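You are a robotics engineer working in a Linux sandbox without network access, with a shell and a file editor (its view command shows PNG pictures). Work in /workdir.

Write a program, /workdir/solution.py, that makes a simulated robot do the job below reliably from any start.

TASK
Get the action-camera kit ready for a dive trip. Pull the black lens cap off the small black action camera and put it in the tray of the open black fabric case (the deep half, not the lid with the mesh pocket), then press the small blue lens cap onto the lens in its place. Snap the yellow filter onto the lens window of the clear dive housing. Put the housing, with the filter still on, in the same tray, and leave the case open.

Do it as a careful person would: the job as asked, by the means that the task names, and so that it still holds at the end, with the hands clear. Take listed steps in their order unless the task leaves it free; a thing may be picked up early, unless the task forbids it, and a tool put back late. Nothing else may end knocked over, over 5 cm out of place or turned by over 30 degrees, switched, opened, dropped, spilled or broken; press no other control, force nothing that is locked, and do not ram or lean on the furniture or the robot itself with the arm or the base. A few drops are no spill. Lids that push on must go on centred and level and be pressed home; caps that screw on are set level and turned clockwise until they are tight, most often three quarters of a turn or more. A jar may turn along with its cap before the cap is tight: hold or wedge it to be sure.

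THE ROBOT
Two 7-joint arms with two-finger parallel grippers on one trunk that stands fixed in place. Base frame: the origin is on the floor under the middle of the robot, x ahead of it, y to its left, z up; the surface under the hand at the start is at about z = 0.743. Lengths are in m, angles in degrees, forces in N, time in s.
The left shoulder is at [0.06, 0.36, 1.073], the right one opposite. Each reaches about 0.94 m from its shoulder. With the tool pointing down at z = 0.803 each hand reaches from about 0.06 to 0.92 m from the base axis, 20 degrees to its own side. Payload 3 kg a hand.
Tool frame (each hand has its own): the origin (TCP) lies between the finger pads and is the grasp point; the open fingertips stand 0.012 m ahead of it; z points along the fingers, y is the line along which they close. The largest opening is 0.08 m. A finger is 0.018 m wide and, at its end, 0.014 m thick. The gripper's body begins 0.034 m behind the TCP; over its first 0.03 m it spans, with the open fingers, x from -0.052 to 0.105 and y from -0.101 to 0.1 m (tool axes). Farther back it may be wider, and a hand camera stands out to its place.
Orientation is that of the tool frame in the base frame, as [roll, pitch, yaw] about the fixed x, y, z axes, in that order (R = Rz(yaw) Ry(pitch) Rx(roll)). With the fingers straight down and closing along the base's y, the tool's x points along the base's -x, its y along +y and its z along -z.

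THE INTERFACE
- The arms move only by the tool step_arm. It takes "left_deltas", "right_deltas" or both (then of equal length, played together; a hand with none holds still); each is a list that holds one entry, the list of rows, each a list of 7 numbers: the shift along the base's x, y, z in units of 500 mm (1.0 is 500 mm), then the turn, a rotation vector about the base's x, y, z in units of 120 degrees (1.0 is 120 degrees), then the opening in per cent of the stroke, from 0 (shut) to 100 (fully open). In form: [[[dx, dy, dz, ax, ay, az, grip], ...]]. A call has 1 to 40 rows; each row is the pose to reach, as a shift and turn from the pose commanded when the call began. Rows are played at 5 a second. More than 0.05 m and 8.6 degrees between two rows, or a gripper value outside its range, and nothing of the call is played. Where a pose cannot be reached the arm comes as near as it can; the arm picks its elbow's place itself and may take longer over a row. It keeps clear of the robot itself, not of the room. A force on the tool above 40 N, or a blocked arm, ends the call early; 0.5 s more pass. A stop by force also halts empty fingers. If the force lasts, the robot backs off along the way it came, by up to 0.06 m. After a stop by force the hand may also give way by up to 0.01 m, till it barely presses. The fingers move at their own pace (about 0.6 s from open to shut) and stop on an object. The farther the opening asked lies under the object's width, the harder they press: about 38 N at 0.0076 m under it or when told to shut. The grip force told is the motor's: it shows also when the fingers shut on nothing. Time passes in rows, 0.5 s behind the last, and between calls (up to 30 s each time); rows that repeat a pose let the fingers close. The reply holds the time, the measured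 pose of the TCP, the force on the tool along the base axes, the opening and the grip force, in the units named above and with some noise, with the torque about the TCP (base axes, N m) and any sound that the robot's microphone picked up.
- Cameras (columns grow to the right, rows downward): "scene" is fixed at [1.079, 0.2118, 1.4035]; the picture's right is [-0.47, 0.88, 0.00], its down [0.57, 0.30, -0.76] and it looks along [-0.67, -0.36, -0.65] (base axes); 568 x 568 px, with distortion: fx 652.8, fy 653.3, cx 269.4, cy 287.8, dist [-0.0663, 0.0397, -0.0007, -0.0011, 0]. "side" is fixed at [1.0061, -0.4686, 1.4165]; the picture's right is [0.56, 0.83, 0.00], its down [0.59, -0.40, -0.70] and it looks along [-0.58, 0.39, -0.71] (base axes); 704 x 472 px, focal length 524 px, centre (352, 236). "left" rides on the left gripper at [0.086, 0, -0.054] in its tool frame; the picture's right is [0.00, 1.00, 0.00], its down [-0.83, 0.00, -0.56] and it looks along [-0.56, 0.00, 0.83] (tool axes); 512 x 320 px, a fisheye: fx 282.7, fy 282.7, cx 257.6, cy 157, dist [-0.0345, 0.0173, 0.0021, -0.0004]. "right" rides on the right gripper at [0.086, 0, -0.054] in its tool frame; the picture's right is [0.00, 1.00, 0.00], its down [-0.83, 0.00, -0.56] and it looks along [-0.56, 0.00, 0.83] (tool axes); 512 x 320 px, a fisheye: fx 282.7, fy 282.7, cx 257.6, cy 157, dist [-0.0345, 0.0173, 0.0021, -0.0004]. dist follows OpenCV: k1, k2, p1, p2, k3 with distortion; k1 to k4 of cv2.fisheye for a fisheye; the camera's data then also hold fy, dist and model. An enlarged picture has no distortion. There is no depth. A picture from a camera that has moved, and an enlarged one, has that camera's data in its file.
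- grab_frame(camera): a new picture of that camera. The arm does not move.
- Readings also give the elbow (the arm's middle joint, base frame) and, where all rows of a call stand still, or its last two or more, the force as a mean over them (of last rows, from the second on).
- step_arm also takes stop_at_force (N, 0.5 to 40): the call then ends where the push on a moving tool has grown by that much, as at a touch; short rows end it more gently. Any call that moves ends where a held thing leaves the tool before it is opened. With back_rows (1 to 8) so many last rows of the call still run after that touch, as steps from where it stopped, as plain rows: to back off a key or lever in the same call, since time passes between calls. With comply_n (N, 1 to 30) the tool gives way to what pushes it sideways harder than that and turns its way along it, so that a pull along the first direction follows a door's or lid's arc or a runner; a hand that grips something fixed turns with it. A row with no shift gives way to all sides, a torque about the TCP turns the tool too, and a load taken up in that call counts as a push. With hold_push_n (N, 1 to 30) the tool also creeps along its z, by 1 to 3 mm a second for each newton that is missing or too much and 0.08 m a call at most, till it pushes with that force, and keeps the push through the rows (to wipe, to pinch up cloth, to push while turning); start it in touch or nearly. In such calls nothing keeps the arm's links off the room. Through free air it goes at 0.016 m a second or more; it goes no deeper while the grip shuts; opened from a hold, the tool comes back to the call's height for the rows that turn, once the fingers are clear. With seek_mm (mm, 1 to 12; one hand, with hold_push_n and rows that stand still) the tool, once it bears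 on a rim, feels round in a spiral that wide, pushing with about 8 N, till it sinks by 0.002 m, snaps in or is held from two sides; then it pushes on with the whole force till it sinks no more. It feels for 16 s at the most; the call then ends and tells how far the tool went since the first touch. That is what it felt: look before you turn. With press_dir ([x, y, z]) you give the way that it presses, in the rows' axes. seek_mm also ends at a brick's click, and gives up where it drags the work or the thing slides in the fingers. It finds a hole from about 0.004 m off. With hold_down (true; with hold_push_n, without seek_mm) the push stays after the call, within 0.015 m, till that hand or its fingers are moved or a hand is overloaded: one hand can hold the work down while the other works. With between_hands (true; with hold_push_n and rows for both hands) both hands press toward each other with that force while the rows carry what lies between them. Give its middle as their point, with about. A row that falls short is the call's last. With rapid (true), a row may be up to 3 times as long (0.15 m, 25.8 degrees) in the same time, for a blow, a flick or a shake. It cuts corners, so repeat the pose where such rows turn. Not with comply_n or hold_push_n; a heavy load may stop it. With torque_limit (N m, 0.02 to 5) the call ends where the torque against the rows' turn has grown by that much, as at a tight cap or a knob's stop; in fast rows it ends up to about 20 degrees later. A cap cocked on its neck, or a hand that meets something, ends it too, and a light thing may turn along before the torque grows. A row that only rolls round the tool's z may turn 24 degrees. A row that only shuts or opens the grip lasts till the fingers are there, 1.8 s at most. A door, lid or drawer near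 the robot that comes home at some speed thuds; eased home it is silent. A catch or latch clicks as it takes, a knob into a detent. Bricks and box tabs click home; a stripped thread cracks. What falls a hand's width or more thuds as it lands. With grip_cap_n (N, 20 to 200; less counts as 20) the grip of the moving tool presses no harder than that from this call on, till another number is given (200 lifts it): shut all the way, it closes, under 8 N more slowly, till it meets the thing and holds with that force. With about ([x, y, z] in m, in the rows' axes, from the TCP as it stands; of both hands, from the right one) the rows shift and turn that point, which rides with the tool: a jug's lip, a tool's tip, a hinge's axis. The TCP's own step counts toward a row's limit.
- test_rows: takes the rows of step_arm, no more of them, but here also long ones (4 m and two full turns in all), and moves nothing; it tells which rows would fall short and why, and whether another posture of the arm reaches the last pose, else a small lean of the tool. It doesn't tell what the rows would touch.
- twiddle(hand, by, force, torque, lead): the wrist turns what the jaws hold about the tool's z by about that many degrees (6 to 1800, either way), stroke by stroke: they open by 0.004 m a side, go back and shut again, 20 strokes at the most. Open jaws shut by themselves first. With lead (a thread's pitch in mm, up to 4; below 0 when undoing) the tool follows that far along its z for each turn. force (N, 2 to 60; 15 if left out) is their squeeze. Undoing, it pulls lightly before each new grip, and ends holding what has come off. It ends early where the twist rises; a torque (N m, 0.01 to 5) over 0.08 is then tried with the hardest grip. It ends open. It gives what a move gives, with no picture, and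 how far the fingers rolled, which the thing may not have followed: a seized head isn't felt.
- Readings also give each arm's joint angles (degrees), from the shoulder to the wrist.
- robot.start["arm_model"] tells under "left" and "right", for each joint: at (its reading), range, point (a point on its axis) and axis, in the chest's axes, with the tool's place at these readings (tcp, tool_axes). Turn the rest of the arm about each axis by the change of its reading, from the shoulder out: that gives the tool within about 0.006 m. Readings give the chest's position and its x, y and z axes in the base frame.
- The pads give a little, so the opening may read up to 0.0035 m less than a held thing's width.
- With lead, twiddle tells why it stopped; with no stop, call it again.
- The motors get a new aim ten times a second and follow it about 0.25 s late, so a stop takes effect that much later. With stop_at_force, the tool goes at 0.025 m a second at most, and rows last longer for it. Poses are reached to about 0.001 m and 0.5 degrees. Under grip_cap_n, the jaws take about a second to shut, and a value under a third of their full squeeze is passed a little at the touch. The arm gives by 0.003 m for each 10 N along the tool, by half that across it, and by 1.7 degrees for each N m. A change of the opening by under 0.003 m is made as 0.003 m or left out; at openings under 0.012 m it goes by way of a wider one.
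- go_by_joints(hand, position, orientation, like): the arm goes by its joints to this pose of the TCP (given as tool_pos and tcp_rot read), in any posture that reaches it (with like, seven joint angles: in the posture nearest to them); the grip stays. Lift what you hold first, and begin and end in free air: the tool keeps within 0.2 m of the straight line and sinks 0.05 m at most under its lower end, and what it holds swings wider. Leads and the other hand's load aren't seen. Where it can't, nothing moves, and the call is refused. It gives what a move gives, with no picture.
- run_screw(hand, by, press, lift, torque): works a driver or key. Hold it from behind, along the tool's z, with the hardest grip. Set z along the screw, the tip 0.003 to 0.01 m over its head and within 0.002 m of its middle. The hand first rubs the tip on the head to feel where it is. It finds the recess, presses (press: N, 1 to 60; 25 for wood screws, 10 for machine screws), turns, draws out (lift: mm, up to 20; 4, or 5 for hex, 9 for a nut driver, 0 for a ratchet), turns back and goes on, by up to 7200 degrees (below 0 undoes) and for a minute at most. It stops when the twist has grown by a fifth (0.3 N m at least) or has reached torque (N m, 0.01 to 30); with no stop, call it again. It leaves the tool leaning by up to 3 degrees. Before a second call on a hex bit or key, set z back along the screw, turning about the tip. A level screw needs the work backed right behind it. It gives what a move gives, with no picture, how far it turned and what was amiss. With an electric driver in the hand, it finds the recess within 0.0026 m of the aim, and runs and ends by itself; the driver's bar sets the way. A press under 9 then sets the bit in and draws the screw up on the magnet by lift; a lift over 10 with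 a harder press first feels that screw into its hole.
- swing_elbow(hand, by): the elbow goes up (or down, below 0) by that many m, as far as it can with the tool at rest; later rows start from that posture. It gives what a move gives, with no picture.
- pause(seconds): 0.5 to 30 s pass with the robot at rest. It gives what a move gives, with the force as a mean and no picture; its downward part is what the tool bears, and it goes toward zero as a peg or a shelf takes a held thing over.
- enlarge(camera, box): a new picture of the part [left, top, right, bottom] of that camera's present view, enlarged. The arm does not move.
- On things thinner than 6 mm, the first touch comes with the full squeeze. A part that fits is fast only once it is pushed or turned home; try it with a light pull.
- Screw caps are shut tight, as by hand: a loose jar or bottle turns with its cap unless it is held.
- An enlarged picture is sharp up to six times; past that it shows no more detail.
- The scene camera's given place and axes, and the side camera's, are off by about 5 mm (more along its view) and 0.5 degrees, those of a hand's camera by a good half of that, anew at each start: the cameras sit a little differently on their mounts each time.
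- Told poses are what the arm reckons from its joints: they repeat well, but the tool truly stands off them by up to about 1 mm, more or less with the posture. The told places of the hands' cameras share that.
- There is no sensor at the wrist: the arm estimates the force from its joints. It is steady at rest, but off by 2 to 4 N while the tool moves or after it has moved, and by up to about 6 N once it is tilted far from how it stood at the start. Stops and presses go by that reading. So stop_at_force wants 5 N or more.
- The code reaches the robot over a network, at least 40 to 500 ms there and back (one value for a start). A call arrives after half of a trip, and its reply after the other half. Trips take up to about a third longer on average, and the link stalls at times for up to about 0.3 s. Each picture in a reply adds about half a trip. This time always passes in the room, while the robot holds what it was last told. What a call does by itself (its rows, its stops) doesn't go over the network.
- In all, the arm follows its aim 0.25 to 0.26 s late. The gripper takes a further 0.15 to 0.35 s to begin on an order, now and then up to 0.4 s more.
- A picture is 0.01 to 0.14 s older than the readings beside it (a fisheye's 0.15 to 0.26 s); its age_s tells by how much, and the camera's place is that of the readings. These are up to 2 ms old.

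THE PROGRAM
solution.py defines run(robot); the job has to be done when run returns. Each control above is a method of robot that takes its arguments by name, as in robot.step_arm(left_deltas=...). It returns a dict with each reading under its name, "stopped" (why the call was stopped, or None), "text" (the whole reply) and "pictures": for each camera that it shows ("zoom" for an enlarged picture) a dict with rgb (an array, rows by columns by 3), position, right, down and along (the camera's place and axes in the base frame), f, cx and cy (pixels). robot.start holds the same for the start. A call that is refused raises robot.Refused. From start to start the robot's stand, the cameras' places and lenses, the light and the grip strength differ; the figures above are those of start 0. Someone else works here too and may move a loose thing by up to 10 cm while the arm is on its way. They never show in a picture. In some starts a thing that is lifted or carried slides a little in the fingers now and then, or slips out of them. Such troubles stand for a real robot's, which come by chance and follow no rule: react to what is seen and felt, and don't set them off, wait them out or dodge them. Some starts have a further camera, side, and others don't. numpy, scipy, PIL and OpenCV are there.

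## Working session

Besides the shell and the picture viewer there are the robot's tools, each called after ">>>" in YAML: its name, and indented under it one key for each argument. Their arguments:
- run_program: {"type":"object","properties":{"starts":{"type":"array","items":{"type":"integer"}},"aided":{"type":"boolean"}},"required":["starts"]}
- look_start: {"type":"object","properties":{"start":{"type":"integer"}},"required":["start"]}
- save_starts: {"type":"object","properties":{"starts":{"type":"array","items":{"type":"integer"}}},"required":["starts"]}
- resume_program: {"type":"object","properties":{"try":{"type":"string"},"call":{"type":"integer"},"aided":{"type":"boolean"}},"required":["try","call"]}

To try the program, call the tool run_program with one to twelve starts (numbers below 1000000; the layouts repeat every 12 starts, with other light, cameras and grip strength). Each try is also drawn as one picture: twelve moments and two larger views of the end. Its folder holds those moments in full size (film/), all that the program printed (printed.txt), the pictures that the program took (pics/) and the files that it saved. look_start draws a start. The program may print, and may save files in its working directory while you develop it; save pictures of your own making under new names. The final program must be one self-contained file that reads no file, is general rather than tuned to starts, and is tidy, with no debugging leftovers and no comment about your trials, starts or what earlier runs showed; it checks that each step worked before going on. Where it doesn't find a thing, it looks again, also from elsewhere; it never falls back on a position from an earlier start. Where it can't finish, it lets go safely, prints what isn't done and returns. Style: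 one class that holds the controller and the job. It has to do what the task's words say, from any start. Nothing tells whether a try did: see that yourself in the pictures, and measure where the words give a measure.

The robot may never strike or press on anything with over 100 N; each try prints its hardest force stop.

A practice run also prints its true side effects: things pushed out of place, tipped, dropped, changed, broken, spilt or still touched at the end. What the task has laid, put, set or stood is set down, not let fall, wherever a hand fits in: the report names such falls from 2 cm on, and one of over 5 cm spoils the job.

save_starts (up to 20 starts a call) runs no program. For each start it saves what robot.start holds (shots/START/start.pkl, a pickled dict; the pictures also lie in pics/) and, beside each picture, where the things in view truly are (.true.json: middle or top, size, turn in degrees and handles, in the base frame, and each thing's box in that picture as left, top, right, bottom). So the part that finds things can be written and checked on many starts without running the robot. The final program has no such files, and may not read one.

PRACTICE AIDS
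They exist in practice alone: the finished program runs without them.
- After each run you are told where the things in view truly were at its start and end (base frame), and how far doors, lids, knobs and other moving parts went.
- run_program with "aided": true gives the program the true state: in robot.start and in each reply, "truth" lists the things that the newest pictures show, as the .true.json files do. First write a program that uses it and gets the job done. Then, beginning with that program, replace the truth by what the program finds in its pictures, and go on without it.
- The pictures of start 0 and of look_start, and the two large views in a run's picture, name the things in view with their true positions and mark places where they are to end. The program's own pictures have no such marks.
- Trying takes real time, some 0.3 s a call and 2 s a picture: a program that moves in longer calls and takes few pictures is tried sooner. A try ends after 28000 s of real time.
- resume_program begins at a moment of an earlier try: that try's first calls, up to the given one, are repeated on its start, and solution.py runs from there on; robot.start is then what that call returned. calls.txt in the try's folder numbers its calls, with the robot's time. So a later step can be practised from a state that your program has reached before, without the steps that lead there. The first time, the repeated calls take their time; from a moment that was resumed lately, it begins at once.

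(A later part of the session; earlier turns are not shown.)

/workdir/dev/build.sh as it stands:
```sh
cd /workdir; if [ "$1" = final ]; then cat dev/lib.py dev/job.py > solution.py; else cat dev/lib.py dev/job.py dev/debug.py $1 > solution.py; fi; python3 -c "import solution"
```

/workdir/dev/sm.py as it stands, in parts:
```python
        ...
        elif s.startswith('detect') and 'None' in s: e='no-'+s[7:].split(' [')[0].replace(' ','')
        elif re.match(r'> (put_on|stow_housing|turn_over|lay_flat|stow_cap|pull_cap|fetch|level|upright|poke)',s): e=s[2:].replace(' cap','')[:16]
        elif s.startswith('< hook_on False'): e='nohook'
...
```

>>> run_program:
  starts: [2001,2002,2003,2004,2005,2006,2007,2008,2009,2010,2011,2012]

```text
start 2001: the program ran to its end; ended at 408 s after 235 calls; force stops 1, the hardest at 40 N; side effects: none; picture: runs/047_start2001/film.png
truly, at the start (base frame, m): action camera middle [0.616, -0.245, 0.757], turned -97.0 degrees; clear dive housing middle [0.6, -0.044, 0.762], turned -94.0 degrees; black storage case tray top [0.75, -0.17, 0.745], turned -84.0 degrees; camera power button middle [0.623, -0.267, 0.767], slid to -0.0 (shut 0.0, open 0.001); camera record button middle [0.59, -0.258, 0.752], slid to -0.0 (shut 0.0, open 0.001); camera battery door middle [0.611, -0.279, 0.753], turned to 0.2 degrees (shut 0.0, open 90.0); black lens cap middle [0.609, -0.228, 0.771], turned -97.0 degrees; mount thumb screw middle [0.648, -0.272, 0.756], turned to 0.0 degrees (shut 0.0, open 180.0); tilting camera mount middle [0.648, -0.249, 0.756], turned -97.0 degrees; mount buckle middle [0.663, -0.252, 0.757], turned to 0.0 degrees (shut 0.0, open 50.0); yellow dive filter middle [0.609, 0.096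, 0.745], turned -94.0 degrees; fitted adhesive base middle [0.67, -0.251, 0.758], turned -100.0 degrees; thumb screw middle [0.696, -0.418, 0.746], turned -64.0 degrees; blue lens cap middle [0.51, -0.137, 0.743], turned -94.0 degrees; housing latch middle [0.611, -0.002, 0.753], turned to -0.0 degrees (shut 0.0, open 80.0); housing thumb screw middle [0.571, -0.027, 0.756], turned to 0.0 degrees (shut 0.0, open 180.0)
truly, at the end (base frame, m): action camera middle [0.618, -0.247, 0.757], turned -97.0 degrees; clear dive housing middle [0.751, -0.145, 0.768], turned -84.0 degrees; black storage case tray top [0.75, -0.17, 0.745], turned -84.0 degrees; thumb screw middle [0.696, -0.418, 0.746], turned -64.0 degrees; parcel scale tare button middle [0.743, 0.482, 0.759], slid to -0.0 (shut 0.0, open 0.002); camera battery middle [0.75, -0.545, 0.745], turned -119.0 degrees; camera battery door middle [0.613, -0.281, 0.753], turned to 0.2 degrees (shut 0.0, open 90.0); camera power button middle [0.625, -0.269, 0.767], slid to -0.0 (shut 0.0, open 0.001); camera record button middle [0.592, -0.261, 0.752], slid to -0.0 (shut 0.0, open 0.001); mount thumb screw middle [0.65, -0.274, 0.756], turned to 0.0 degrees (shut 0.0, open 180.0); camera battery middle [0.784, -0.483, 0.745], turned -80.0 degrees; blue lens cap middle [0.611, -0.231, 0.771], turned -97.0 degrees; magenta dive filter middle [0.74, -0.666, 0.745], turned -86.0 degrees; tilting camera mount middle [0.65, -0.251, 0.756], turned -97.0 degrees; mount buckle middle [0.665, -0.254, 0.757], turned to 0.1 degrees (shut 0.0, open 50.0); fitted adhesive base middle [0.672, -0.253, 0.758], turned -100.0 degrees
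truly, parts that move: camera power button slides from 0 (shut) to 1 (open) mm: -0 at the start, -0 to -0 on the way, -0 at the end; camera record button slides from 0 (shut) to 1 (open) mm: -0 at the start, -0 to -0 on the way, -0 at the end; camera battery door turns from 0 (shut) to 90 (open) degrees: 0.2 at the start, 0.2 to 0.2 on the way, 0.2 at the end; mount thumb screw turns from 0 (shut) to 180 (open) degrees: 0 at the start, 0 to 0 on the way, 0 at the end; mount buckle turns from 0 (shut) to 50 (open) degrees: 0 at the start, 0 to 0.1 on the way, 0.1 at the end; housing latch turns from 0 (shut) to 80 (open) degrees: -0 at the start, -0 to -0 on the way, -0 at the end; housing thumb screw turns from 0 (shut) to 180 (open) degrees: 0 at the start, 0 to 0 on the way, 0 at the end; blue storage case zip slides from 104 (shut) to 0 (open) mm: 104 at the start, 104 to 104 on the way, 104 at the end

start 2002: the program ran to its end; ended at 514 s after 290 calls; force stops 0; side effects: none; picture: runs/047_start2002/film.png
truly, at the start (base frame, m): action camera middle [0.639, -0.112, 0.758], turned -86.0 degrees; clear dive housing middle [0.584, 0.081, 0.763], turned -83.0 degrees; black storage case tray top [0.756, -0.013, 0.746], turned -73.0 degrees; camera power button middle [0.65, -0.133, 0.769], slid to -0.0 (shut 0.0, open 0.001); camera record button middle [0.617, -0.131, 0.753], slid to -0.0 (shut 0.0, open 0.001); camera battery door middle [0.641, -0.147, 0.755], turned to 0.2 degrees (shut 0.0, open 90.0); black lens cap middle [0.63, -0.098, 0.772], turned -86.0 degrees; yellow dive filter middle [0.565, 0.22, 0.746], turned -83.0 degrees; mount thumb screw middle [0.676, -0.133, 0.757], turned to 0.0 degrees (shut 0.0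, open 180.0); blue storage case zip middle [0.702, 0.375, 0.767], slid to 0.104 (shut 0.104, open 0.0); tilting camera mount middle [0.672, -0.11, 0.757], turned -86.0 degrees; mount buckle middle [0.687, -0.111, 0.758], turned to 0.0 degrees (shut 0.0, open 50.0); fitted adhesive base middle [0.693, -0.109, 0.759], turned -89.0 degrees; thumb screw middle [0.752, -0.266, 0.748], turned -53.0 degrees; housing latch middle [0.587, 0.124, 0.754], turned to -0.0 degrees (shut 0.0, open 80.0); blue storage case lid middle [0.765, 0.43, 0.8], turned to -0.0 degrees (shut 0.0, open 180.0)
truly, at the end (base frame, m): action camera middle [0.642, -0.115, 0.758], turned -85.0 degrees; clear dive housing middle [0.753, 0.012, 0.769], turned -73.0 degrees; black storage case tray top [0.756, -0.014, 0.746], turned -73.0 degrees; parcel scale tare button middle [0.621, 0.625, 0.76], slid to -0.0 (shut 0.0, open 0.002); blue storage case zip middle [0.702, 0.375, 0.767], slid to 0.104 (shut 0.104, open 0.0); blue storage case lid middle [0.765, 0.43, 0.8], turned to -0.0 degrees (shut 0.0, open 180.0); blue storage case middle [0.764, 0.43, 0.759], turned -87.0 degrees; parcel scale middle [0.699, 0.69, 0.75], turned -83.0 degrees; magenta dive filter middle [0.844, -0.501, 0.746], turned -75.0 degrees; camera battery middle [0.83, -0.381, 0.746], turned -108.0 degrees; thumb screw middle [0.752, -0.266, 0.748], turned -53.0 degrees; camera battery door middle [0.644, -0.149, 0.755], turned to 0.2 degrees (shut 0.0, open 90.0); camera battery middle [0.851, -0.313, 0.746], turned -69.0 degrees; camera power button middle [0.653, -0.135, 0.769], slid to -0.0 (shut 0.0, open 0.001); camera record button middle [0.619, -0.134, 0.753], slid to -0.0 (shut 0.0, open 0.001); mount thumb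 screw middle [0.679, -0.135, 0.757], turned to 0.0 degrees (shut 0.0, open 180.0)
truly, parts that move: camera power button slides from 0 (shut) to 1 (open) mm: -0 at the start, -0 to -0 on the way, -0 at the end; camera record button slides from 0 (shut) to 1 (open) mm: -0 at the start, -0 to -0 on the way, -0 at the end; camera battery door turns from 0 (shut) to 90 (open) degrees: 0.2 at the start, 0.2 to 0.2 on the way, 0.2 at the end; mount thumb screw turns from 0 (shut) to 180 (open) degrees: 0 at the start, 0 to 0 on the way, 0 at the end; blue storage case zip slides from 104 (shut) to 0 (open) mm: 104 at the start, 104 to 104 on the way, 104 at the end; mount buckle turns from 0 (shut) to 50 (open) degrees: 0 at the start, 0 to 0.1 on the way, 0.1 at the end; housing latch turns from 0 (shut) to 80 (open) degrees: -0 at the start, -0 to -0 on the way, -0 at the end; blue storage case lid turns from 0 (shut) to 180 (open) degrees: -0 at the start, -0 to -0 on the way, -0 at the end

start 2003: the program ran to its end; ended at 458 s after 259 calls; force stops 0; side effects: none; picture: runs/047_start2003/film.png
truly, at the start (base frame, m): action camera middle [0.698, -0.086, 0.757], turned -87.0 degrees; clear dive housing middle [0.646, 0.108, 0.762], turned -84.0 degrees; black storage case tray top [0.817, 0.011, 0.745], turned -74.0 degrees; camera record button middle [0.675, -0.105, 0.752], slid to -0.0 (shut 0.0, open 0.001); camera battery door middle [0.7, -0.121, 0.753], turned to 0.2 degrees (shut 0.0, open 90.0); camera power button middle [0.709, -0.107, 0.767], slid to -0.0 (shut 0.0, open 0.001); black lens cap middle [0.689, -0.071, 0.77], turned -87.0 degrees; mount thumb screw middle [0.735, -0.107, 0.756], turned to 0.0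 degrees (shut 0.0, open 180.0); tilting camera mount middle [0.731, -0.084, 0.756], turned -87.0 degrees; mount buckle middle [0.746, -0.085, 0.757], turned to 0.0 degrees (shut 0.0, open 50.0); fitted adhesive base middle [0.752, -0.083, 0.757], turned -90.0 degrees; blue lens cap middle [0.575, 0.0, 0.743], turned -84.0 degrees; thumb screw middle [0.809, -0.242, 0.746], turned -54.0 degrees; yellow dive filter middle [0.629, 0.248, 0.744], turned -84.0 degrees; housing thumb screw middle [0.614, 0.119, 0.755], turned to 0.0 degrees (shut 0.0, open 180.0); housing buckle middle [0.606, 0.093, 0.755], turned to 0.0 degrees (shut 0.0, open -50.0)
truly, at the end (base frame, m): action camera middle [0.701, -0.09, 0.757], turned -86.0 degrees; clear dive housing middle [0.817, 0.038, 0.767], turned -74.0 degrees; black storage case tray top [0.816, 0.011, 0.745], turned -74.0 degrees; parcel scale tare button middle [0.69, 0.651, 0.759], slid to -0.0 (shut 0.0, open 0.002); blue storage case lid middle [0.831, 0.454, 0.799], turned to -0.0 degrees (shut 0.0, open 180.0); blue storage case middle [0.831, 0.454, 0.757], turned -88.0 degrees; parcel scale middle [0.77, 0.715, 0.748], turned -84.0 degrees; magenta dive filter middle [0.898, -0.478, 0.744], turned -76.0 degrees; camera battery middle [0.885, -0.357, 0.745], turned -109.0 degrees; thumb screw middle [0.809, -0.242, 0.746], turned -54.0 degrees
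truly, parts that move: camera record button slides from 0 (shut) to 1 (open) mm: -0 at the start, -0 to -0 on the way, -0 at the end; camera battery door turns from 0 (shut) to 90 (open) degrees: 0.2 at the start, 0.2 to 0.2 on the way, 0.2 at the end; camera power button slides from 0 (shut) to 1 (open) mm: -0 at the start, -0 to -0 on the way, -0 at the end; mount thumb screw turns from 0 (shut) to 180 (open) degrees: 0 at the start, 0 to 0 on the way, 0 at the end; mount buckle turns from 0 (shut) to 50 (open) degrees: 0 at the start, 0 to 0.1 on the way, 0.1 at the end; housing thumb screw turns from 0 (shut) to 180 (open) degrees: 0 at the start, 0 to 0 on the way, 0 at the end; housing buckle turns from 0 (shut) to -50 (open) degrees: 0 at the start, 0 to 0 on the way, 0 at the end; housing latch turns from 0 (shut) to 80 (open) degrees: -0 at the start, -0 to -0 on the way, 0 at the end

start 2004: the program ran to its end; ended at 375 s after 229 calls; force stops 0; side effects: none; picture: runs/047_start2004/film.png
truly, at the start (base frame, m): action camera middle [0.616, -0.221, 0.763], turned -95.0 degrees; clear dive housing middle [0.59, -0.021, 0.768], turned -92.0 degrees; black storage case tray top [0.746, -0.141, 0.751], turned -82.0 degrees; black lens cap middle [0.608, -0.205, 0.777], turned -95.0 degrees; camera record button middle [0.59, -0.236, 0.758], slid to -0.0 (shut 0.0, open 0.001); camera power button middle [0.623, -0.242, 0.773], slid to -0.0 (shut 0.0, open 0.001); yellow dive filter middle [0.593, 0.119, 0.751], turned -92.0 degrees; blue lens cap middle [0.505, -0.118, 0.749], turned -92.0 degrees; tilting camera mount middle [0.648, -0.223, 0.762], turned -95.0 degrees; mount thumb screw middle [0.649, -0.247, 0.762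], turned to 0.0 degrees (shut 0.0, open 180.0); housing latch middle [0.6, 0.021, 0.759], turned to -0.0 degrees (shut 0.0, open 80.0); mount buckle middle [0.663, -0.226, 0.763], turned to 0.0 degrees (shut 0.0, open 50.0); fitted adhesive base middle [0.669, -0.225, 0.764], turned -98.0 degrees; housing thumb screw middle [0.561, -0.006, 0.762], turned to 0.0 degrees (shut 0.0, open 180.0); blue storage case zip middle [0.752, 0.251, 0.772], slid to 0.104 (shut 0.104, open 0.0); housing buckle middle [0.549, -0.03, 0.762], turned to 0.0 degrees (shut 0.0, open -50.0)
truly, at the end (base frame, m): action camera middle [0.619, -0.223, 0.763], turned -94.0 degrees; clear dive housing middle [0.748, -0.117, 0.773], turned -82.0 degrees; black storage case tray top [0.747, -0.141, 0.751], turned -82.0 degrees; parcel scale tare button middle [0.71, 0.511, 0.765], slid to -0.0 (shut 0.0, open 0.002); thumb screw middle [0.704, -0.39, 0.752], turned -62.0 degrees; camera battery middle [0.763, -0.515, 0.751], turned -117.0 degrees; camera battery door middle [0.616, -0.257, 0.759], turned to 0.2 degrees (shut 0.0, open 90.0); camera power button middle [0.627, -0.245, 0.773], slid to -0.0 (shut 0.0, open 0.001); magenta dive filter middle [0.759, -0.636, 0.751], turned -84.0 degrees; camera battery middle [0.794, -0.451, 0.751], turned -78.0 degrees; parcel scale middle [0.798, 0.563, 0.755], turned -92.0 degrees; camera record button middle [0.594, -0.238, 0.758], slid to -0.0 (shut 0.0, open 0.001); mount thumb screw middle [0.652, -0.249, 0.762], turned to 0.0 degrees (shut 0.0, open 180.0); blue lens cap middle [0.611, -0.207, 0.777], turned -94.0 degrees; tilting camera mount middle [0.651, -0.225, 0.762], turned -94.0 degrees; mount buckle middle [0.666, -0.228, 0.763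], turned to 0.1 degrees (shut 0.0, open 50.0)
truly, parts that move: camera record button slides from 0 (shut) to 1 (open) mm: -0 at the start, -0 to -0 on the way, -0 at the end; camera power button slides from 0 (shut) to 1 (open) mm: -0 at the start, -0 to -0 on the way, -0 at the end; mount thumb screw turns from 0 (shut) to 180 (open) degrees: 0 at the start, 0 to 0 on the way, 0 at the end; housing latch turns from 0 (shut) to 80 (open) degrees: -0 at the start, -0 to -0 on the way, -0 at the end; mount buckle turns from 0 (shut) to 50 (open) degrees: 0 at the start, 0 to 0.1 on the way, 0.1 at the end; housing thumb screw turns from 0 (shut) to 180 (open) degrees: 0 at the start, 0 to 0 on the way, 0 at the end; blue storage case zip slides from 104 (shut) to 0 (open) mm: 104 at the start, 104 to 104 on the way, 104 at the end; housing buckle turns from 0 (shut) to -50 (open) degrees: 0 at the start, 0 to 0 on the way, 0 at the end

start 2005: the program ran to its end; ended at 363 s after 229 calls; force stops 0; side effects: none; picture: runs/047_start2005/film.png
truly, at the start (base frame, m): action camera middle [0.62, -0.195, 0.762], turned -95.0 degrees; clear dive housing middle [0.596, 0.005, 0.768], turned -92.0 degrees; black storage case tray top [0.751, -0.116, 0.75], turned -82.0 degrees; yellow dive filter middle [0.6, 0.145, 0.75], turned -92.0 degrees; housing latch middle [0.605, 0.047, 0.759], turned to -0.0 degrees (shut 0.0, open 80.0); housing thumb screw middle [0.566, 0.02, 0.761], turned to 0.0 degrees (shut 0.0, open 180.0); housing buckle middle [0.555, -0.004, 0.761], turned to 0.0 degrees (shut 0.0, open -50.0); housing record button middle [0.637, 0.02, 0.761], slid to -0.0 (shut 0.0, open 0.003); camera power button middle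 [0.627, -0.217, 0.773], slid to -0.0 (shut 0.0, open 0.001); camera record button middle [0.594, -0.21, 0.758], slid to -0.0 (shut 0.0, open 0.001); camera battery door middle [0.616, -0.229, 0.759], turned to 0.2 degrees (shut 0.0, open 90.0); housing back door middle [0.604, 0.005, 0.747], turned to -0.0 degrees (shut 0.0, open 150.0); black lens cap middle [0.612, -0.179, 0.776], turned -95.0 degrees; mount thumb screw middle [0.653, -0.221, 0.762], turned to 0.0 degrees (shut 0.0, open 180.0); tilting camera mount middle [0.652, -0.198, 0.762], turned -95.0 degrees; mount buckle middle [0.667, -0.201, 0.763], turned to 0.0 degrees (shut 0.0, open 50.0)
truly, at the end (base frame, m): action camera middle [0.623, -0.197, 0.762], turned -95.0 degrees; clear dive housing middle [0.752, -0.091, 0.773], turned -82.0 degrees; black storage case tray top [0.751, -0.116, 0.75], turned -82.0 degrees; parcel scale tare button middle [0.719, 0.535, 0.764], slid to -0.0 (shut 0.0, open 0.002); thumb screw middle [0.707, -0.365, 0.752], turned -62.0 degrees; camera battery middle [0.765, -0.491, 0.751], turned -117.0 degrees; magenta dive filter middle [0.76, -0.612, 0.75], turned -84.0 degrees; camera battery middle [0.797, -0.427, 0.751], turned -78.0 degrees; camera battery door middle [0.62, -0.231, 0.759], turned to 0.2 degrees (shut 0.0, open 90.0); parcel scale middle [0.807, 0.587, 0.754], turned -92.0 degrees; camera power button middle [0.631, -0.219, 0.773], slid to -0.0 (shut 0.0, open 0.001); camera record button middle [0.598, -0.212, 0.758], slid to -0.0 (shut 0.0, open 0.001); mount thumb screw middle [0.656, -0.223, 0.762], turned to 0.0 degrees (shut 0.0, open 180.0); blue storage case zip middle [0.76, 0.276, 0.772], slid to 0.104 (shut 0.104, open 0.0); blue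 storage case lid middle [0.83, 0.32, 0.805], turned to -0.0 degrees (shut 0.0, open 180.0); blue lens cap middle [0.616, -0.181, 0.776], turned -95.0 degrees
truly, parts that move: housing latch turns from 0 (shut) to 80 (open) degrees: -0 at the start, -0 to -0 on the way, -0 at the end; housing thumb screw turns from 0 (shut) to 180 (open) degrees: 0 at the start, 0 to 0 on the way, 0 at the end; housing buckle turns from 0 (shut) to -50 (open) degrees: 0 at the start, 0 to 0 on the way, -0 at the end; housing record button slides from 0 (shut) to 3 (open) mm: -0 at the start, -0 to -0 on the way, -0 at the end; camera power button slides from 0 (shut) to 1 (open) mm: -0 at the start, -0 to -0 on the way, -0 at the end; camera record button slides from 0 (shut) to 1 (open) mm: -0 at the start, -0 to -0 on the way, -0 at the end; camera battery door turns from 0 (shut) to 90 (open) degrees: 0.2 at the start, 0.2 to 0.2 on the way, 0.2 at the end; housing back door turns from 0 (shut) to 150 (open) degrees: -0 at the start, -0 to 0.1 on the way, -0 at the end

start 2006: the program ran to its end; ended at 475 s after 239 calls; force stops 0; side effects: none; picture: runs/047_start2006/film.png
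truly, at the start (base frame, m): action camera middle [0.661, -0.129, 0.758], turned -88.0 degrees; clear dive housing middle [0.612, 0.067, 0.763], turned -85.0 degrees; black storage case tray top [0.781, -0.034, 0.746], turned -75.0 degrees; camera power button middle [0.671, -0.149, 0.768], slid to -0.0 (shut 0.0, open 0.001); camera battery door middle [0.661, -0.163, 0.755], turned to 0.2 degrees (shut 0.0, open 90.0); camera record button middle [0.637, -0.146, 0.753], slid to -0.0 (shut 0.0, open 0.001); thumb screw middle [0.768, -0.286, 0.748], turned -55.0 degrees; black lens cap middle [0.651, -0.113, 0.772], turned -88.0 degrees; mount thumb screw middle [0.696, -0.15, 0.757], turned to 0.0 degrees (shut 0.0, open 180.0); tilting camera mount middle [0.693, -0.127, 0.757], turned -88.0 degrees; mount buckle middle [0.708, -0.128, 0.758], turned to 0.0 degrees (shut 0.0, open 50.0); fitted adhesive base middle [0.714, -0.127, 0.759], turned -91.0 degrees; yellow dive filter middle [0.598, 0.207, 0.746], turned -85.0 degrees; blue storage case zip middle [0.741, 0.356, 0.767], slid to 0.104 (shut 0.104, open 0.0); housing latch middle [0.616, 0.11, 0.754], turned to -0.0 degrees (shut 0.0, open 80.0); camera battery middle [0.842, -0.404, 0.746], turned -110.0 degrees
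truly, at the end (base frame, m): action camera middle [0.664, -0.131, 0.758], turned -87.0 degrees; clear dive housing middle [0.779, -0.008, 0.769], turned -76.0 degrees; black storage case tray top [0.781, -0.033, 0.746], turned -75.0 degrees; parcel scale tare button middle [0.668, 0.609, 0.76], slid to -0.0 (shut 0.0, open 0.002); blue storage case zip middle [0.741, 0.356, 0.767], slid to 0.104 (shut 0.104, open 0.0); blue storage case lid middle [0.805, 0.409, 0.8], turned to -0.0 degrees (shut 0.0, open 180.0); parcel scale middle [0.749, 0.671, 0.75], turned -85.0 degrees; blue storage case middle [0.804, 0.409, 0.759], turned -89.0 degrees; magenta dive filter middle [0.852, -0.524, 0.746], turned -77.0 degrees; thumb screw middle [0.768, -0.286, 0.748], turned -55.0 degrees; camera battery middle [0.842, -0.404, 0.746], turned -110.0 degrees; camera battery door middle [0.665, -0.165, 0.755], turned to 0.2 degrees (shut 0.0, open 90.0); camera record button middle [0.641, -0.149, 0.753], slid to -0.0 (shut 0.0, open 0.001); camera power button middle [0.675, -0.151, 0.768], slid to -0.0 (shut 0.0, open 0.001); camera battery middle [0.865, -0.336, 0.746], turned -71.0 degrees; mount thumb screw middle [0.7, -0.152, 0.757], turned to 0.0 degrees (shut 0.0, open 180.0)
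truly, parts that move: camera power button slides from 0 (shut) to 1 (open) mm: -0 at the start, -0 to -0 on the way, -0 at the end; camera battery door turns from 0 (shut) to 90 (open) degrees: 0.2 at the start, 0.2 to 0.2 on the way, 0.2 at the end; camera record button slides from 0 (shut) to 1 (open) mm: -0 at the start, -0 to -0 on the way, -0 at the end; mount thumb screw turns from 0 (shut) to 180 (open) degrees: 0 at the start, 0 to 0 on the way, 0 at the end; mount buckle turns from 0 (shut) to 50 (open) degrees: 0 at the start, 0 to 0.1 on the way, 0.1 at the end; blue storage case zip slides from 104 (shut) to 0 (open) mm: 104 at the start, 104 to 104 on the way, 104 at the end; housing latch turns from 0 (shut) to 80 (open) degrees: -0 at the start, -0 to -0 on the way, 0 at the end; housing thumb screw turns from 0 (shut) to 180 (open) degrees: 0 at the start, 0 to 0 on the way, 0 at the end

start 2007: the program ran to its end; ended at 435 s after 238 calls; force stops 0; side effects: none; picture: runs/047_start2007/film.png
truly, at the start (base frame, m): action camera middle [0.619, -0.254, 0.764], turned -97.0 degrees; clear dive housing middle [0.602, -0.053, 0.769], turned -94.0 degrees; black storage case tray top [0.753, -0.179, 0.752], turned -84.0 degrees; yellow dive filter middle [0.61, 0.087, 0.751], turned -94.0 degrees; housing thumb screw middle [0.573, -0.037, 0.762], turned to 0.0 degrees (shut 0.0, open 180.0); housing latch middle [0.613, -0.012, 0.76], turned to -0.0 degrees (shut 0.0, open 80.0); black lens cap middle [0.612, -0.238, 0.777], turned -97.0 degrees; camera record button middle [0.593, -0.268, 0.759], slid to -0.0 (shut 0.0, open 0.001); camera power button middle [0.626, -0.276, 0.774], slid to -0.0 (shut 0.0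, open 0.001); camera battery door middle [0.614, -0.288, 0.76], turned to 0.2 degrees (shut 0.0, open 90.0); housing buckle middle [0.56, -0.061, 0.762], turned to 0.0 degrees (shut 0.0, open -50.0); housing record button middle [0.643, -0.039, 0.762], slid to -0.0 (shut 0.0, open 0.003); mount thumb screw middle [0.651, -0.281, 0.763], turned to 0.0 degrees (shut 0.0, open 180.0); housing back door middle [0.61, -0.054, 0.748], turned to -0.0 degrees (shut 0.0, open 150.0); tilting camera mount middle [0.651, -0.258, 0.763], turned -97.0 degrees; mount buckle middle [0.666, -0.261, 0.764], turned to 0.0 degrees (shut 0.0, open 50.0)
truly, at the end (base frame, m): action camera middle [0.621, -0.256, 0.764], turned -96.0 degrees; clear dive housing middle [0.754, -0.153, 0.774], turned -84.0 degrees; black storage case tray top [0.752, -0.179, 0.752], turned -84.0 degrees; thumb screw middle [0.7, -0.427, 0.753], turned -64.0 degrees; parcel scale tare button middle [0.743, 0.473, 0.766], slid to -0.0 (shut 0.0, open 0.002); camera battery door middle [0.617, -0.29, 0.76], turned to 0.2 degrees (shut 0.0, open 90.0); camera power button middle [0.628, -0.278, 0.774], slid to -0.0 (shut 0.0, open 0.001); camera battery middle [0.754, -0.554, 0.752], turned -119.0 degrees; camera record button middle [0.595, -0.27, 0.759], slid to -0.0 (shut 0.0, open 0.001); mount thumb screw middle [0.653, -0.283, 0.763], turned to 0.0 degrees (shut 0.0, open 180.0); camera battery middle [0.788, -0.491, 0.752], turned -80.0 degrees; blue lens cap middle [0.614, -0.24, 0.777], turned -97.0 degrees; tilting camera mount middle [0.653, -0.26, 0.763], turned -96.0 degrees; mount buckle middle [0.668, -0.263, 0.764], turned to 0.1 degrees (shut 0.0, open 50.0); fitted adhesive base middle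 [0.675, -0.262, 0.764], turned -99.0 degrees; magenta dive filter middle [0.745, -0.675, 0.751], turned -86.0 degrees
truly, parts that move: housing thumb screw turns from 0 (shut) to 180 (open) degrees: 0 at the start, 0 to 0 on the way, 0 at the end; housing latch turns from 0 (shut) to 80 (open) degrees: -0 at the start, -0 to -0 on the way, -0 at the end; camera record button slides from 0 (shut) to 1 (open) mm: -0 at the start, -0 to -0 on the way, -0 at the end; camera power button slides from 0 (shut) to 1 (open) mm: -0 at the start, -0 to -0 on the way, -0 at the end; camera battery door turns from 0 (shut) to 90 (open) degrees: 0.2 at the start, 0.2 to 0.2 on the way, 0.2 at the end; housing buckle turns from 0 (shut) to -50 (open) degrees: 0 at the start, 0 to 0 on the way, -0 at the end; housing record button slides from 0 (shut) to 3 (open) mm: -0 at the start, -0 to -0 on the way, -0 at the end; mount thumb screw turns from 0 (shut) to 180 (open) degrees: 0 at the start, 0 to 0 on the way, 0 at the end

start 2008: the program ran to its end; ended at 480 s after 246 calls; force stops 0; side effects: none; picture: runs/047_start2008/film.png
truly, at the start (base frame, m): action camera middle [0.643, -0.106, 0.75], turned -88.0 degrees; clear dive housing middle [0.594, 0.09, 0.756], turned -85.0 degrees; black storage case tray top [0.763, -0.01, 0.738], turned -74.0 degrees; yellow dive filter middle [0.579, 0.229, 0.738], turned -85.0 degrees; camera power button middle [0.654, -0.126, 0.761], slid to -0.0 (shut 0.0, open 0.001); camera battery door middle [0.644, -0.14, 0.747], turned to 0.2 degrees (shut 0.0, open 90.0); housing latch middle [0.598, 0.132, 0.746], turned to -0.0 degrees (shut 0.0, open 80.0); housing thumb screw middle [0.563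, 0.101, 0.749], turned to 0.0 degrees (shut 0.0, open 180.0); camera record button middle [0.62, -0.124, 0.746], slid to -0.0 (shut 0.0, open 0.001); black lens cap middle [0.634, -0.091, 0.764], turned -88.0 degrees; mount thumb screw middle [0.679, -0.127, 0.75], turned to 0.0 degrees (shut 0.0, open 180.0); housing buckle middle [0.554, 0.075, 0.749], turned to 0.0 degrees (shut 0.0, open -50.0); thumb screw middle [0.752, -0.263, 0.74], turned -55.0 degrees; tilting camera mount middle [0.676, -0.104, 0.75], turned -88.0 degrees; housing record button middle [0.632, 0.11, 0.749], slid to -0.0 (shut 0.0, open 0.003); mount buckle middle [0.691, -0.105, 0.751], turned to 0.0 degrees (shut 0.0, open 50.0)
truly, at the end (base frame, m): action camera middle [0.647, -0.108, 0.75], turned -88.0 degrees; clear dive housing middle [0.761, 0.016, 0.761], turned -74.0 degrees; black storage case tray top [0.763, -0.01, 0.738], turned -75.0 degrees; parcel scale tare button middle [0.646, 0.632, 0.752], slid to -0.0 (shut 0.0, open 0.002); blue storage case zip middle [0.721, 0.379, 0.76], slid to 0.104 (shut 0.104, open 0.0); blue storage case lid middle [0.785, 0.433, 0.793], turned to -0.0 degrees (shut 0.0, open 180.0); blue storage case middle [0.784, 0.433, 0.751], turned -89.0 degrees; parcel scale middle [0.727, 0.694, 0.742], turned -85.0 degrees; magenta dive filter middle [0.837, -0.5, 0.738], turned -77.0 degrees; camera battery middle [0.826, -0.379, 0.739], turned -110.0 degrees; thumb screw middle [0.752, -0.263, 0.74], turned -55.0 degrees; camera battery middle [0.849, -0.312, 0.739], turned -71.0 degrees; camera battery door middle [0.648, -0.142, 0.747], turned to 0.2 degrees (shut 0.0, open 90.0); camera power button middle [0.658, -0.128, 0.761], slid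 to -0.0 (shut 0.0, open 0.001); camera record button middle [0.624, -0.125, 0.746], slid to -0.0 (shut 0.0, open 0.001)
truly, parts that move: camera power button slides from 0 (shut) to 1 (open) mm: -0 at the start, -0 to -0 on the way, -0 at the end; camera battery door turns from 0 (shut) to 90 (open) degrees: 0.2 at the start, 0.2 to 0.2 on the way, 0.2 at the end; housing latch turns from 0 (shut) to 80 (open) degrees: -0 at the start, -0 to -0 on the way, -0 at the end; housing thumb screw turns from 0 (shut) to 180 (open) degrees: 0 at the start, 0 to 0 on the way, 0 at the end; camera record button slides from 0 (shut) to 1 (open) mm: -0 at the start, -0 to -0 on the way, -0 at the end; mount thumb screw turns from 0 (shut) to 180 (open) degrees: 0 at the start, 0 to 0 on the way, 0 at the end; housing buckle turns from 0 (shut) to -50 (open) degrees: 0 at the start, 0 to 0 on the way, 0 at the end; housing record button slides from 0 (shut) to 3 (open) mm: -0 at the start, -0 to -0 on the way, -0 at the end

start 2009: the program ran to its end; ended at 409 s after 248 calls; force stops 0; side effects: none; picture: runs/047_start2009/film.png
truly, at the start (base frame, m): action camera middle [0.676, -0.094, 0.762], turned -88.0 degrees; clear dive housing middle [0.628, 0.102, 0.767], turned -85.0 degrees; black storage case tray top [0.796, 0.001, 0.75], turned -75.0 degrees; yellow dive filter middle [0.615, 0.242, 0.75], turned -85.0 degrees; camera record button middle [0.652, -0.111, 0.757], slid to -0.0 (shut 0.0, open 0.001); black lens cap middle [0.666, -0.078, 0.776], turned -88.0 degrees; camera power button middle [0.686, -0.114, 0.772], slid to -0.0 (shut 0.0, open 0.001); camera battery door middle [0.676, -0.128, 0.759], turned to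 0.2 degrees (shut 0.0, open 90.0); blue storage case zip middle [0.758, 0.391, 0.771], slid to 0.104 (shut 0.104, open 0.0); blue lens cap middle [0.554, -0.004, 0.748], turned -85.0 degrees; mount thumb screw middle [0.711, -0.116, 0.761], turned to 0.0 degrees (shut 0.0, open 180.0); housing latch middle [0.632, 0.145, 0.758], turned to -0.0 degrees (shut 0.0, open 80.0); tilting camera mount middle [0.708, -0.093, 0.761], turned -88.0 degrees; housing thumb screw middle [0.597, 0.114, 0.761], turned to 0.0 degrees (shut 0.0, open 180.0); mount buckle middle [0.723, -0.094, 0.762], turned to 0.0 degrees (shut 0.0, open 50.0); housing record button middle [0.666, 0.122, 0.761], slid to -0.0 (shut 0.0, open 0.003)
truly, at the end (base frame, m): action camera middle [0.679, -0.097, 0.762], turned -88.0 degrees; clear dive housing middle [0.795, 0.026, 0.773], turned -75.0 degrees; black storage case tray top [0.796, 0.001, 0.75], turned -75.0 degrees; parcel scale tare button middle [0.686, 0.644, 0.764], slid to -0.0 (shut 0.0, open 0.002); blue storage case lid middle [0.823, 0.443, 0.804], turned to -0.0 degrees (shut 0.0, open 180.0); blue storage case middle [0.822, 0.443, 0.763], turned -89.0 degrees; parcel scale middle [0.768, 0.705, 0.754], turned -85.0 degrees; magenta dive filter middle [0.865, -0.49, 0.75], turned -77.0 degrees; camera battery middle [0.855, -0.369, 0.75], turned -110.0 degrees; thumb screw middle [0.782, -0.252, 0.752], turned -55.0 degrees; camera battery door middle [0.68, -0.131, 0.759], turned to 0.2 degrees (shut 0.0, open 90.0)
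truly, parts that move: camera record button slides from 0 (shut) to 1 (open) mm: -0 at the start, -0 to -0 on the way, -0 at the end; camera power button slides from 0 (shut) to 1 (open) mm: -0 at the start, -0 to -0 on the way, -0 at the end; camera battery door turns from 0 (shut) to 90 (open) degrees: 0.2 at the start, 0.2 to 0.2 on the way, 0.2 at the end; blue storage case zip slides from 104 (shut) to 0 (open) mm: 104 at the start, 104 to 104 on the way, 104 at the end; mount thumb screw turns from 0 (shut) to 180 (open) degrees: 0 at the start, 0 to 0 on the way, 0 at the end; housing latch turns from 0 (shut) to 80 (open) degrees: -0 at the start, -0 to -0 on the way, -0 at the end; housing thumb screw turns from 0 (shut) to 180 (open) degrees: 0 at the start, 0 to 0 on the way, 0 at the end; mount buckle turns from 0 (shut) to 50 (open) degrees: 0 at the start, 0 to 0.1 on the way, 0.1 at the end

start 2010: the program ran to its end; ended at 485 s after 269 calls; force stops 0; side effects: none; picture: runs/047_start2010/film.png
truly, at the start (base frame, m): action camera middle [0.619, -0.26, 0.759], turned -98.0 degrees; clear dive housing middle [0.603, -0.059, 0.765], turned -95.0 degrees; black storage case tray top [0.753, -0.186, 0.747], turned -84.0 degrees; camera power button middle [0.625, -0.282, 0.77], slid to -0.0 (shut 0.0, open 0.001); camera battery door middle [0.614, -0.294, 0.756], turned to 0.2 degrees (shut 0.0, open 90.0); camera record button middle [0.593, -0.274, 0.755], slid to -0.0 (shut 0.0, open 0.001); housing thumb screw middle [0.575, -0.043, 0.758], turned to 0.0 degrees (shut 0.0, open 180.0); black lens cap middle [0.612, -0.243, 0.773], turned -98.0 degrees; yellow dive filter middle [0.613, 0.081, 0.747], turned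 -95.0 degrees; housing buckle middle [0.562, -0.066, 0.758], turned to 0.0 degrees (shut 0.0, open -50.0); housing latch middle [0.615, -0.018, 0.756], turned to -0.0 degrees (shut 0.0, open 80.0); mount thumb screw middle [0.651, -0.287, 0.759], turned to 0.0 degrees (shut 0.0, open 180.0); tilting camera mount middle [0.651, -0.264, 0.759], turned -98.0 degrees; mount buckle middle [0.666, -0.268, 0.76], turned to 0.0 degrees (shut 0.0, open 50.0); fitted adhesive base middle [0.672, -0.267, 0.76], turned -101.0 degrees; housing record button middle [0.645, -0.045, 0.758], slid to -0.0 (shut 0.0, open 0.003)
truly, at the end (base frame, m): action camera middle [0.623, -0.263, 0.759], turned -97.0 degrees; clear dive housing middle [0.754, -0.16, 0.77], turned -84.0 degrees; black storage case tray top [0.753, -0.186, 0.747], turned -85.0 degrees; thumb screw middle [0.699, -0.434, 0.749], turned -65.0 degrees; parcel scale tare button middle [0.748, 0.466, 0.761], slid to -0.0 (shut 0.0, open 0.002); camera battery door middle [0.618, -0.297, 0.756], turned to 0.2 degrees (shut 0.0, open 90.0); camera power button middle [0.63, -0.285, 0.77], slid to -0.0 (shut 0.0, open 0.001); camera battery middle [0.752, -0.561, 0.748], turned -120.0 degrees; camera record button middle [0.597, -0.277, 0.755], slid to -0.0 (shut 0.0, open 0.001); mount thumb screw middle [0.655, -0.29, 0.759], turned to 0.0 degrees (shut 0.0, open 180.0); blue lens cap middle [0.616, -0.247, 0.773], turned -97.0 degrees; camera battery middle [0.786, -0.499, 0.748], turned -81.0 degrees; tilting camera mount middle [0.655, -0.267, 0.759], turned -97.0 degrees; mount buckle middle [0.67, -0.27, 0.76], turned to 0.1 degrees (shut 0.0, open 50.0); fitted adhesive base middle [0.677, -0.269, 0.76],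 turned -100.0 degrees; magenta dive filter middle [0.741, -0.682, 0.747], turned -87.0 degrees
truly, parts that move: camera power button slides from 0 (shut) to 1 (open) mm: -0 at the start, -0 to -0 on the way, -0 at the end; camera battery door turns from 0 (shut) to 90 (open) degrees: 0.2 at the start, 0.2 to 0.2 on the way, 0.2 at the end; camera record button slides from 0 (shut) to 1 (open) mm: -0 at the start, -0 to -0 on the way, -0 at the end; housing thumb screw turns from 0 (shut) to 180 (open) degrees: 0 at the start, 0 to 0 on the way, 0 at the end; housing buckle turns from 0 (shut) to -50 (open) degrees: 0 at the start, 0 to 0 on the way, -0 at the end; housing latch turns from 0 (shut) to 80 (open) degrees: -0 at the start, -0 to -0 on the way, -0 at the end; mount thumb screw turns from 0 (shut) to 180 (open) degrees: 0 at the start, 0 to 0 on the way, 0 at the end; mount buckle turns from 0 (shut) to 50 (open) degrees: 0 at the start, 0 to 0.1 on the way, 0.1 at the end

start 2011: the program ran to its end; ended at 417 s after 253 calls; force stops 0; side effects: none; picture: runs/047_start2011/film.png
truly, at the start (base frame, m): action camera middle [0.623, -0.159, 0.756], turned -91.0 degrees; clear dive housing middle [0.583, 0.038, 0.761], turned -88.0 degrees; black storage case tray top [0.747, -0.069, 0.744], turned -77.0 degrees; yellow dive filter middle [0.575, 0.179, 0.743], turned -88.0 degrees; housing thumb screw middle [0.552, 0.051, 0.754], turned to 0.0 degrees (shut 0.0, open 180.0); housing latch middle [0.589, 0.081, 0.752], turned to -0.0 degrees (shut 0.0, open 80.0); housing buckle middle [0.543, 0.026, 0.754], turned to 0.0 degrees (shut 0.0, open -50.0); black lens cap middle [0.614, -0.143, 0.769], turned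 -91.0 degrees; camera record button middle [0.599, -0.176, 0.751], slid to -0.0 (shut 0.0, open 0.001); housing record button middle [0.622, 0.057, 0.754], slid to -0.0 (shut 0.0, open 0.003); camera power button middle [0.632, -0.18, 0.766], slid to -0.0 (shut 0.0, open 0.001); camera battery door middle [0.622, -0.193, 0.752], turned to 0.2 degrees (shut 0.0, open 90.0); housing back door middle [0.591, 0.039, 0.74], turned to -0.0 degrees (shut 0.0, open 150.0); blue lens cap middle [0.505, -0.065, 0.742], turned -88.0 degrees; tilting camera mount middle [0.655, -0.159, 0.755], turned -91.0 degrees; mount thumb screw middle [0.658, -0.182, 0.755], turned to 0.0 degrees (shut 0.0, open 180.0)
truly, at the end (base frame, m): action camera middle [0.624, -0.162, 0.756], turned -90.0 degrees; clear dive housing middle [0.744, -0.044, 0.766], turned -77.0 degrees; black storage case tray top [0.748, -0.069, 0.744], turned -77.0 degrees; parcel scale tare button middle [0.662, 0.577, 0.758], slid to -0.0 (shut 0.0, open 0.002); blue storage case zip middle [0.724, 0.322, 0.765], slid to 0.104 (shut 0.104, open 0.0); blue storage case lid middle [0.791, 0.372, 0.798], turned to -0.0 degrees (shut 0.0, open 180.0); parcel scale middle [0.746, 0.636, 0.747], turned -88.0 degrees; thumb screw middle [0.723, -0.321, 0.745], turned -58.0 degrees; camera battery middle [0.792, -0.442, 0.744], turned -113.0 degrees; magenta dive filter middle [0.796, -0.563, 0.743], turned -80.0 degrees; blue storage case middle [0.79, 0.372, 0.756], turned -92.0 degrees; camera battery middle [0.818, -0.375, 0.744], turned -74.0 degrees; camera battery door middle [0.624, -0.196, 0.752], turned to 0.2 degrees (shut 0.0, open 90.0); camera power button middle [0.634, -0.183, 0.766], slid to -0.0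 (shut 0.0, open 0.001); camera record button middle [0.6, -0.179, 0.751], slid to -0.0 (shut 0.0, open 0.001); mount thumb screw middle [0.66, -0.184, 0.755], turned to 0.0 degrees (shut 0.0, open 180.0)
truly, parts that move: housing thumb screw turns from 0 (shut) to 180 (open) degrees: 0 at the start, 0 to 0 on the way, 0 at the end; housing latch turns from 0 (shut) to 80 (open) degrees: -0 at the start, -0 to -0 on the way, -0 at the end; housing buckle turns from 0 (shut) to -50 (open) degrees: 0 at the start, 0 to 0 on the way, 0 at the end; camera record button slides from 0 (shut) to 1 (open) mm: -0 at the start, -0 to -0 on the way, -0 at the end; housing record button slides from 0 (shut) to 3 (open) mm: -0 at the start, -0 to -0 on the way, -0 at the end; camera power button slides from 0 (shut) to 1 (open) mm: -0 at the start, -0 to -0 on the way, -0 at the end; camera battery door turns from 0 (shut) to 90 (open) degrees: 0.2 at the start, 0.2 to 0.2 on the way, 0.2 at the end; housing back door turns from 0 (shut) to 150 (open) degrees: -0 at the start, -0 to 0.1 on the way, -0 at the end

start 2012: the program ran to its end; ended at 490 s after 252 calls; force stops 0; side effects: none; picture: runs/047_start2012/film.png
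truly, at the start (base frame, m): action camera middle [0.668, -0.078, 0.75], turned -87.0 degrees; clear dive housing middle [0.616, 0.116, 0.755], turned -84.0 degrees; black storage case tray top [0.787, 0.019, 0.738], turned -74.0 degrees; black lens cap middle [0.659, -0.063, 0.763], turned -87.0 degrees; camera power button middle [0.679, -0.099, 0.76], slid to -0.0 (shut 0.0, open 0.001); camera record button middle [0.645, -0.097, 0.745], slid to -0.0 (shut 0.0, open 0.001); camera battery door middle [0.669, -0.113, 0.746], turned to 0.2 degrees (shut 0.0, open 90.0); yellow dive filter middle [0.6, 0.256, 0.737], turned -84.0 degrees; mount thumb screw middle [0.704, -0.1, 0.749], turned to 0.0 degrees (shut 0.0, open 180.0); housing thumb screw middle [0.585, 0.127, 0.748], turned to 0.0 degrees (shut 0.0, open 180.0); housing latch middle [0.619, 0.159, 0.746], turned to -0.0 degrees (shut 0.0, open 80.0); tilting camera mount middle [0.7, -0.077, 0.749], turned -87.0 degrees; mount buckle middle [0.716, -0.077, 0.75], turned to 0.0 degrees (shut 0.0, open 50.0); fitted adhesive base middle [0.722, -0.075, 0.75], turned -90.0 degrees; housing buckle middle [0.576, 0.101, 0.748], turned to 0.0 degrees (shut 0.0, open -50.0); housing record button middle [0.654, 0.137, 0.748], slid to -0.0 (shut 0.0, open 0.003)
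truly, at the end (base frame, m): action camera middle [0.672, -0.081, 0.75], turned -86.0 degrees; clear dive housing middle [0.783, 0.045, 0.76], turned -74.0 degrees; black storage case tray top [0.786, 0.019, 0.738], turned -74.0 degrees; parcel scale tare button middle [0.662, 0.659, 0.752], slid to -0.0 (shut 0.0, open 0.002); blue storage case zip middle [0.739, 0.407, 0.759], slid to 0.104 (shut 0.104, open 0.0); blue storage case lid middle [0.803, 0.462, 0.792], turned to -0.0 degrees (shut 0.0, open 180.0); blue storage case middle [0.802, 0.462, 0.75], turned -88.0 degrees; parcel scale middle [0.742, 0.722, 0.741], turned -84.0 degrees; magenta dive filter middle [0.866, -0.471, 0.737], turned -76.0 degrees; camera battery middle [0.854, -0.35, 0.738], turned -109.0 degrees; thumb screw middle [0.778, -0.234, 0.739], turned -54.0 degrees
truly, parts that move: camera power button slides from 0 (shut) to 1 (open) mm: -0 at the start, -0 to -0 on the way, -0 at the end; camera record button slides from 0 (shut) to 1 (open) mm: -0 at the start, -0 to -0 on the way, -0 at the end; camera battery door turns from 0 (shut) to 90 (open) degrees: 0.2 at the start, 0.2 to 0.2 on the way, 0.2 at the end; mount thumb screw turns from 0 (shut) to 180 (open) degrees: 0 at the start, 0 to 0 on the way, 0 at the end; housing thumb screw turns from 0 (shut) to 180 (open) degrees: 0 at the start, 0 to 0 on the way, 0 at the end; housing latch turns from 0 (shut) to 80 (open) degrees: -0 at the start, -0 to -0 on the way, -0 at the end; mount buckle turns from 0 (shut) to 50 (open) degrees: 0 at the start, 0 to 0.1 on the way, 0.1 at the end; housing buckle turns from 0 (shut) to -50 (open) degrees: 0 at the start, 0 to 0 on the way, 0 at the end
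```

```bash
cd /workdir && sh dev/build.sh final; python3 dev/sm.py 047 900 | sed -e 's/pull_cap;//; s/stow_cap\*2;//; s/put_on //g; s/stow_housing/SH/g; s/refused [^;]*;\?//g' | cut -c1-330; grep -B6 -A4 "passed its" runs/047_start2001/log.txt | cut -c1-230
```

```text
start2001 #235 t407 pop@-0N;blue;FORCE#110;s0.4/2.3/1;snap@12N;s0.5/1.0/1;filter;s0.4/1.4/0;snap@18N;s0.1/0.2/0;SH;s0.1/0.2/0;SH;s0.2/0.4/1
start2002 #290 t514 pop@-2N;!#117 something is in right hand's way;stow_cap;blue;s0.4/2.4/1;snap@13N;s0.4/1.2/1;filter;s0.3/1.6/0;snap@20N;s0.4/0.7/0;SH;s0.3/0.6/0;SH;s0.3/0.5/0
start2003 #259 t458 pop@25N;blue;s0.9/2.4/1;snap@13N;s0.5/1.0/1;filter;s0.6/1.7/0;snap@20N;s0.2/0.6/0;SH;s0.2/0.6/0;SH;s0.1/0.2/0
start2004 #229 t375 pop@-2N;blue;s0.3/2.2/1;snap@15N;s0.6/1.1/1;filter;s0.0/1.3/0;snap@16N;s0.1/0.3/0;SH;s0.1/0.3/0;SH;s0.2/0.5/1
start2005 #229 t363 pop@1N;blue;s0.8/2.3/1;snap@8N;s0.5/0.8/1;filter;s0.2/1.6/0;snap@16N;s0.2/0.5/0;SH;s0.2/0.3/0;SH;s0.3/0.6/0
start2006 #239 t474 pop@-2N;blue;s0.7/2.4/1;snap@11N;s0.5/1.2/1;filter;s0.2/1.6/0;snap@15N;s0.2/0.6/0;SH;s0.2/0.6/0;SH;s0.1/0.4/0
start2007 #237 t435 pop@-8N;blue;s0.2/2.2/1;snap@8N;s0.5/1.0/1;filter;s0.3/1.2/0;snap@19N;s0.1/0.3/0;SH;s0.2/0.4/0;SH;s0.2/0.6/0
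start2008 #246 t480 pop@2N;blue;s0.7/2.3/1;snap@12N;s0.5/1.0/1;filter;s0.5/1.8/0;snap@20N;s0.3/0.6/0;SH;s0.3/0.7/0;SH;s0.2/0.5/0
start2009 #248 t409 pop@-2N;blue;s0.2/2.2/1;snap@11N;s0.5/0.9/1;filter;!#163slip;filter;s0.2/1.2/0;snap@22N;s0.1/0.3/0;SH;s0.2/0.2/0;SH;s0.1/0.3/0
start2010 #269 t485 pop@-3N;blue;s0.3/2.3/1;snap@9N;s0.5/1.0/1;filter;s0.2/1.6/0;snap@18N;s0.2/0.4/0;SH;s0.2/0.5/0;SH;s0.2/0.5/0
start2011 #253 t417 pop@-2N;blue;s0.7/2.3/1;snap@13N;s0.5/1.0/1;filter;s0.2/1.7/1;snap@27N;s0.2/0.4/1;SH;s0.3/0.6/1;SH;s0.2/0.5/1
start2012 #252 t490 pop@-2N;blue;s0.2/2.3/1;snap@12N;s0.5/1.1/1;filter;s0.7/2.0/0;snap@20N;s0.4/0.8/0;SH;s0.4/0.8/0;SH;s0.3/0.6/0
      confirm blue cap 23 True (510.67 -138.05 739.99 | h175.69 t0.12,-0.13) d [-0.4  0.3  0.3  0.  -0.   0. ] agree 1.00
      > settle right (510.70 -138.08 752.99 | h-4.31 t0.12,0.13)
        #107 t210 r [  0.7   0.  -44.8  -0.3  -0.2   0.1] stop_at_force -> (511.50 -137.70 752.70 | h-4.40 t-0.00,0.00) F [2.1, -0.7, -0.8] w45.2/45 g 0.1 
        #108 t211 r [-0.6 -0.3  0.2  0.   0.   0. ] -> (510.40 -138.40 752.90 | h-4.40 t-0.00,0.00) F [2.4, -0.4, -1.0] w45.2/45 g 0.1 
      #109 view 24 right
      confirm blue cap 24 True (510.33 -138.23 739.88 | h175.71 t0.06,-0.12) d [ 0.3  0.2 -0.1  0.   0.1  0. ] agree 1.00
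      #110 t212 r [0. 0. 0. 0. 0. 0.] -> (510.60 -138.50 753.80 | h-4.50 t0.00,0.10) F [2.3, -1.9, 1.6] w29.4/30 g 2.7 stopped in row 1 (right hand): the force on the tool passed its limit at 40 N (the readings are from after the 
    #111 t214 r [ 0.   0.  46.6 -0.   0.   0. ] -> (510.20 -138.70 799.30 | h-4.40 t-0.00,0.00) F [1.4, -0.4, -1.1] w29.4/30 g 2.8 
    #112 t216 r [110.  -91.9  14.1  -0.9  -3.9  -2.5] -> (620.40 -230.60 813.00 | h-6.74 t-3.90,-0.60) F [0.4, -0.1, -1.5] w29.4/30 g 2.3 
    #113 view 25 right
    fit model [25] (622.11 -230.50 798.95 | h-6.52 t4.61,-0.49) d [ 0.41  0.01 -1.67  0.02 -0.68  0.06] agree [0.94]
```

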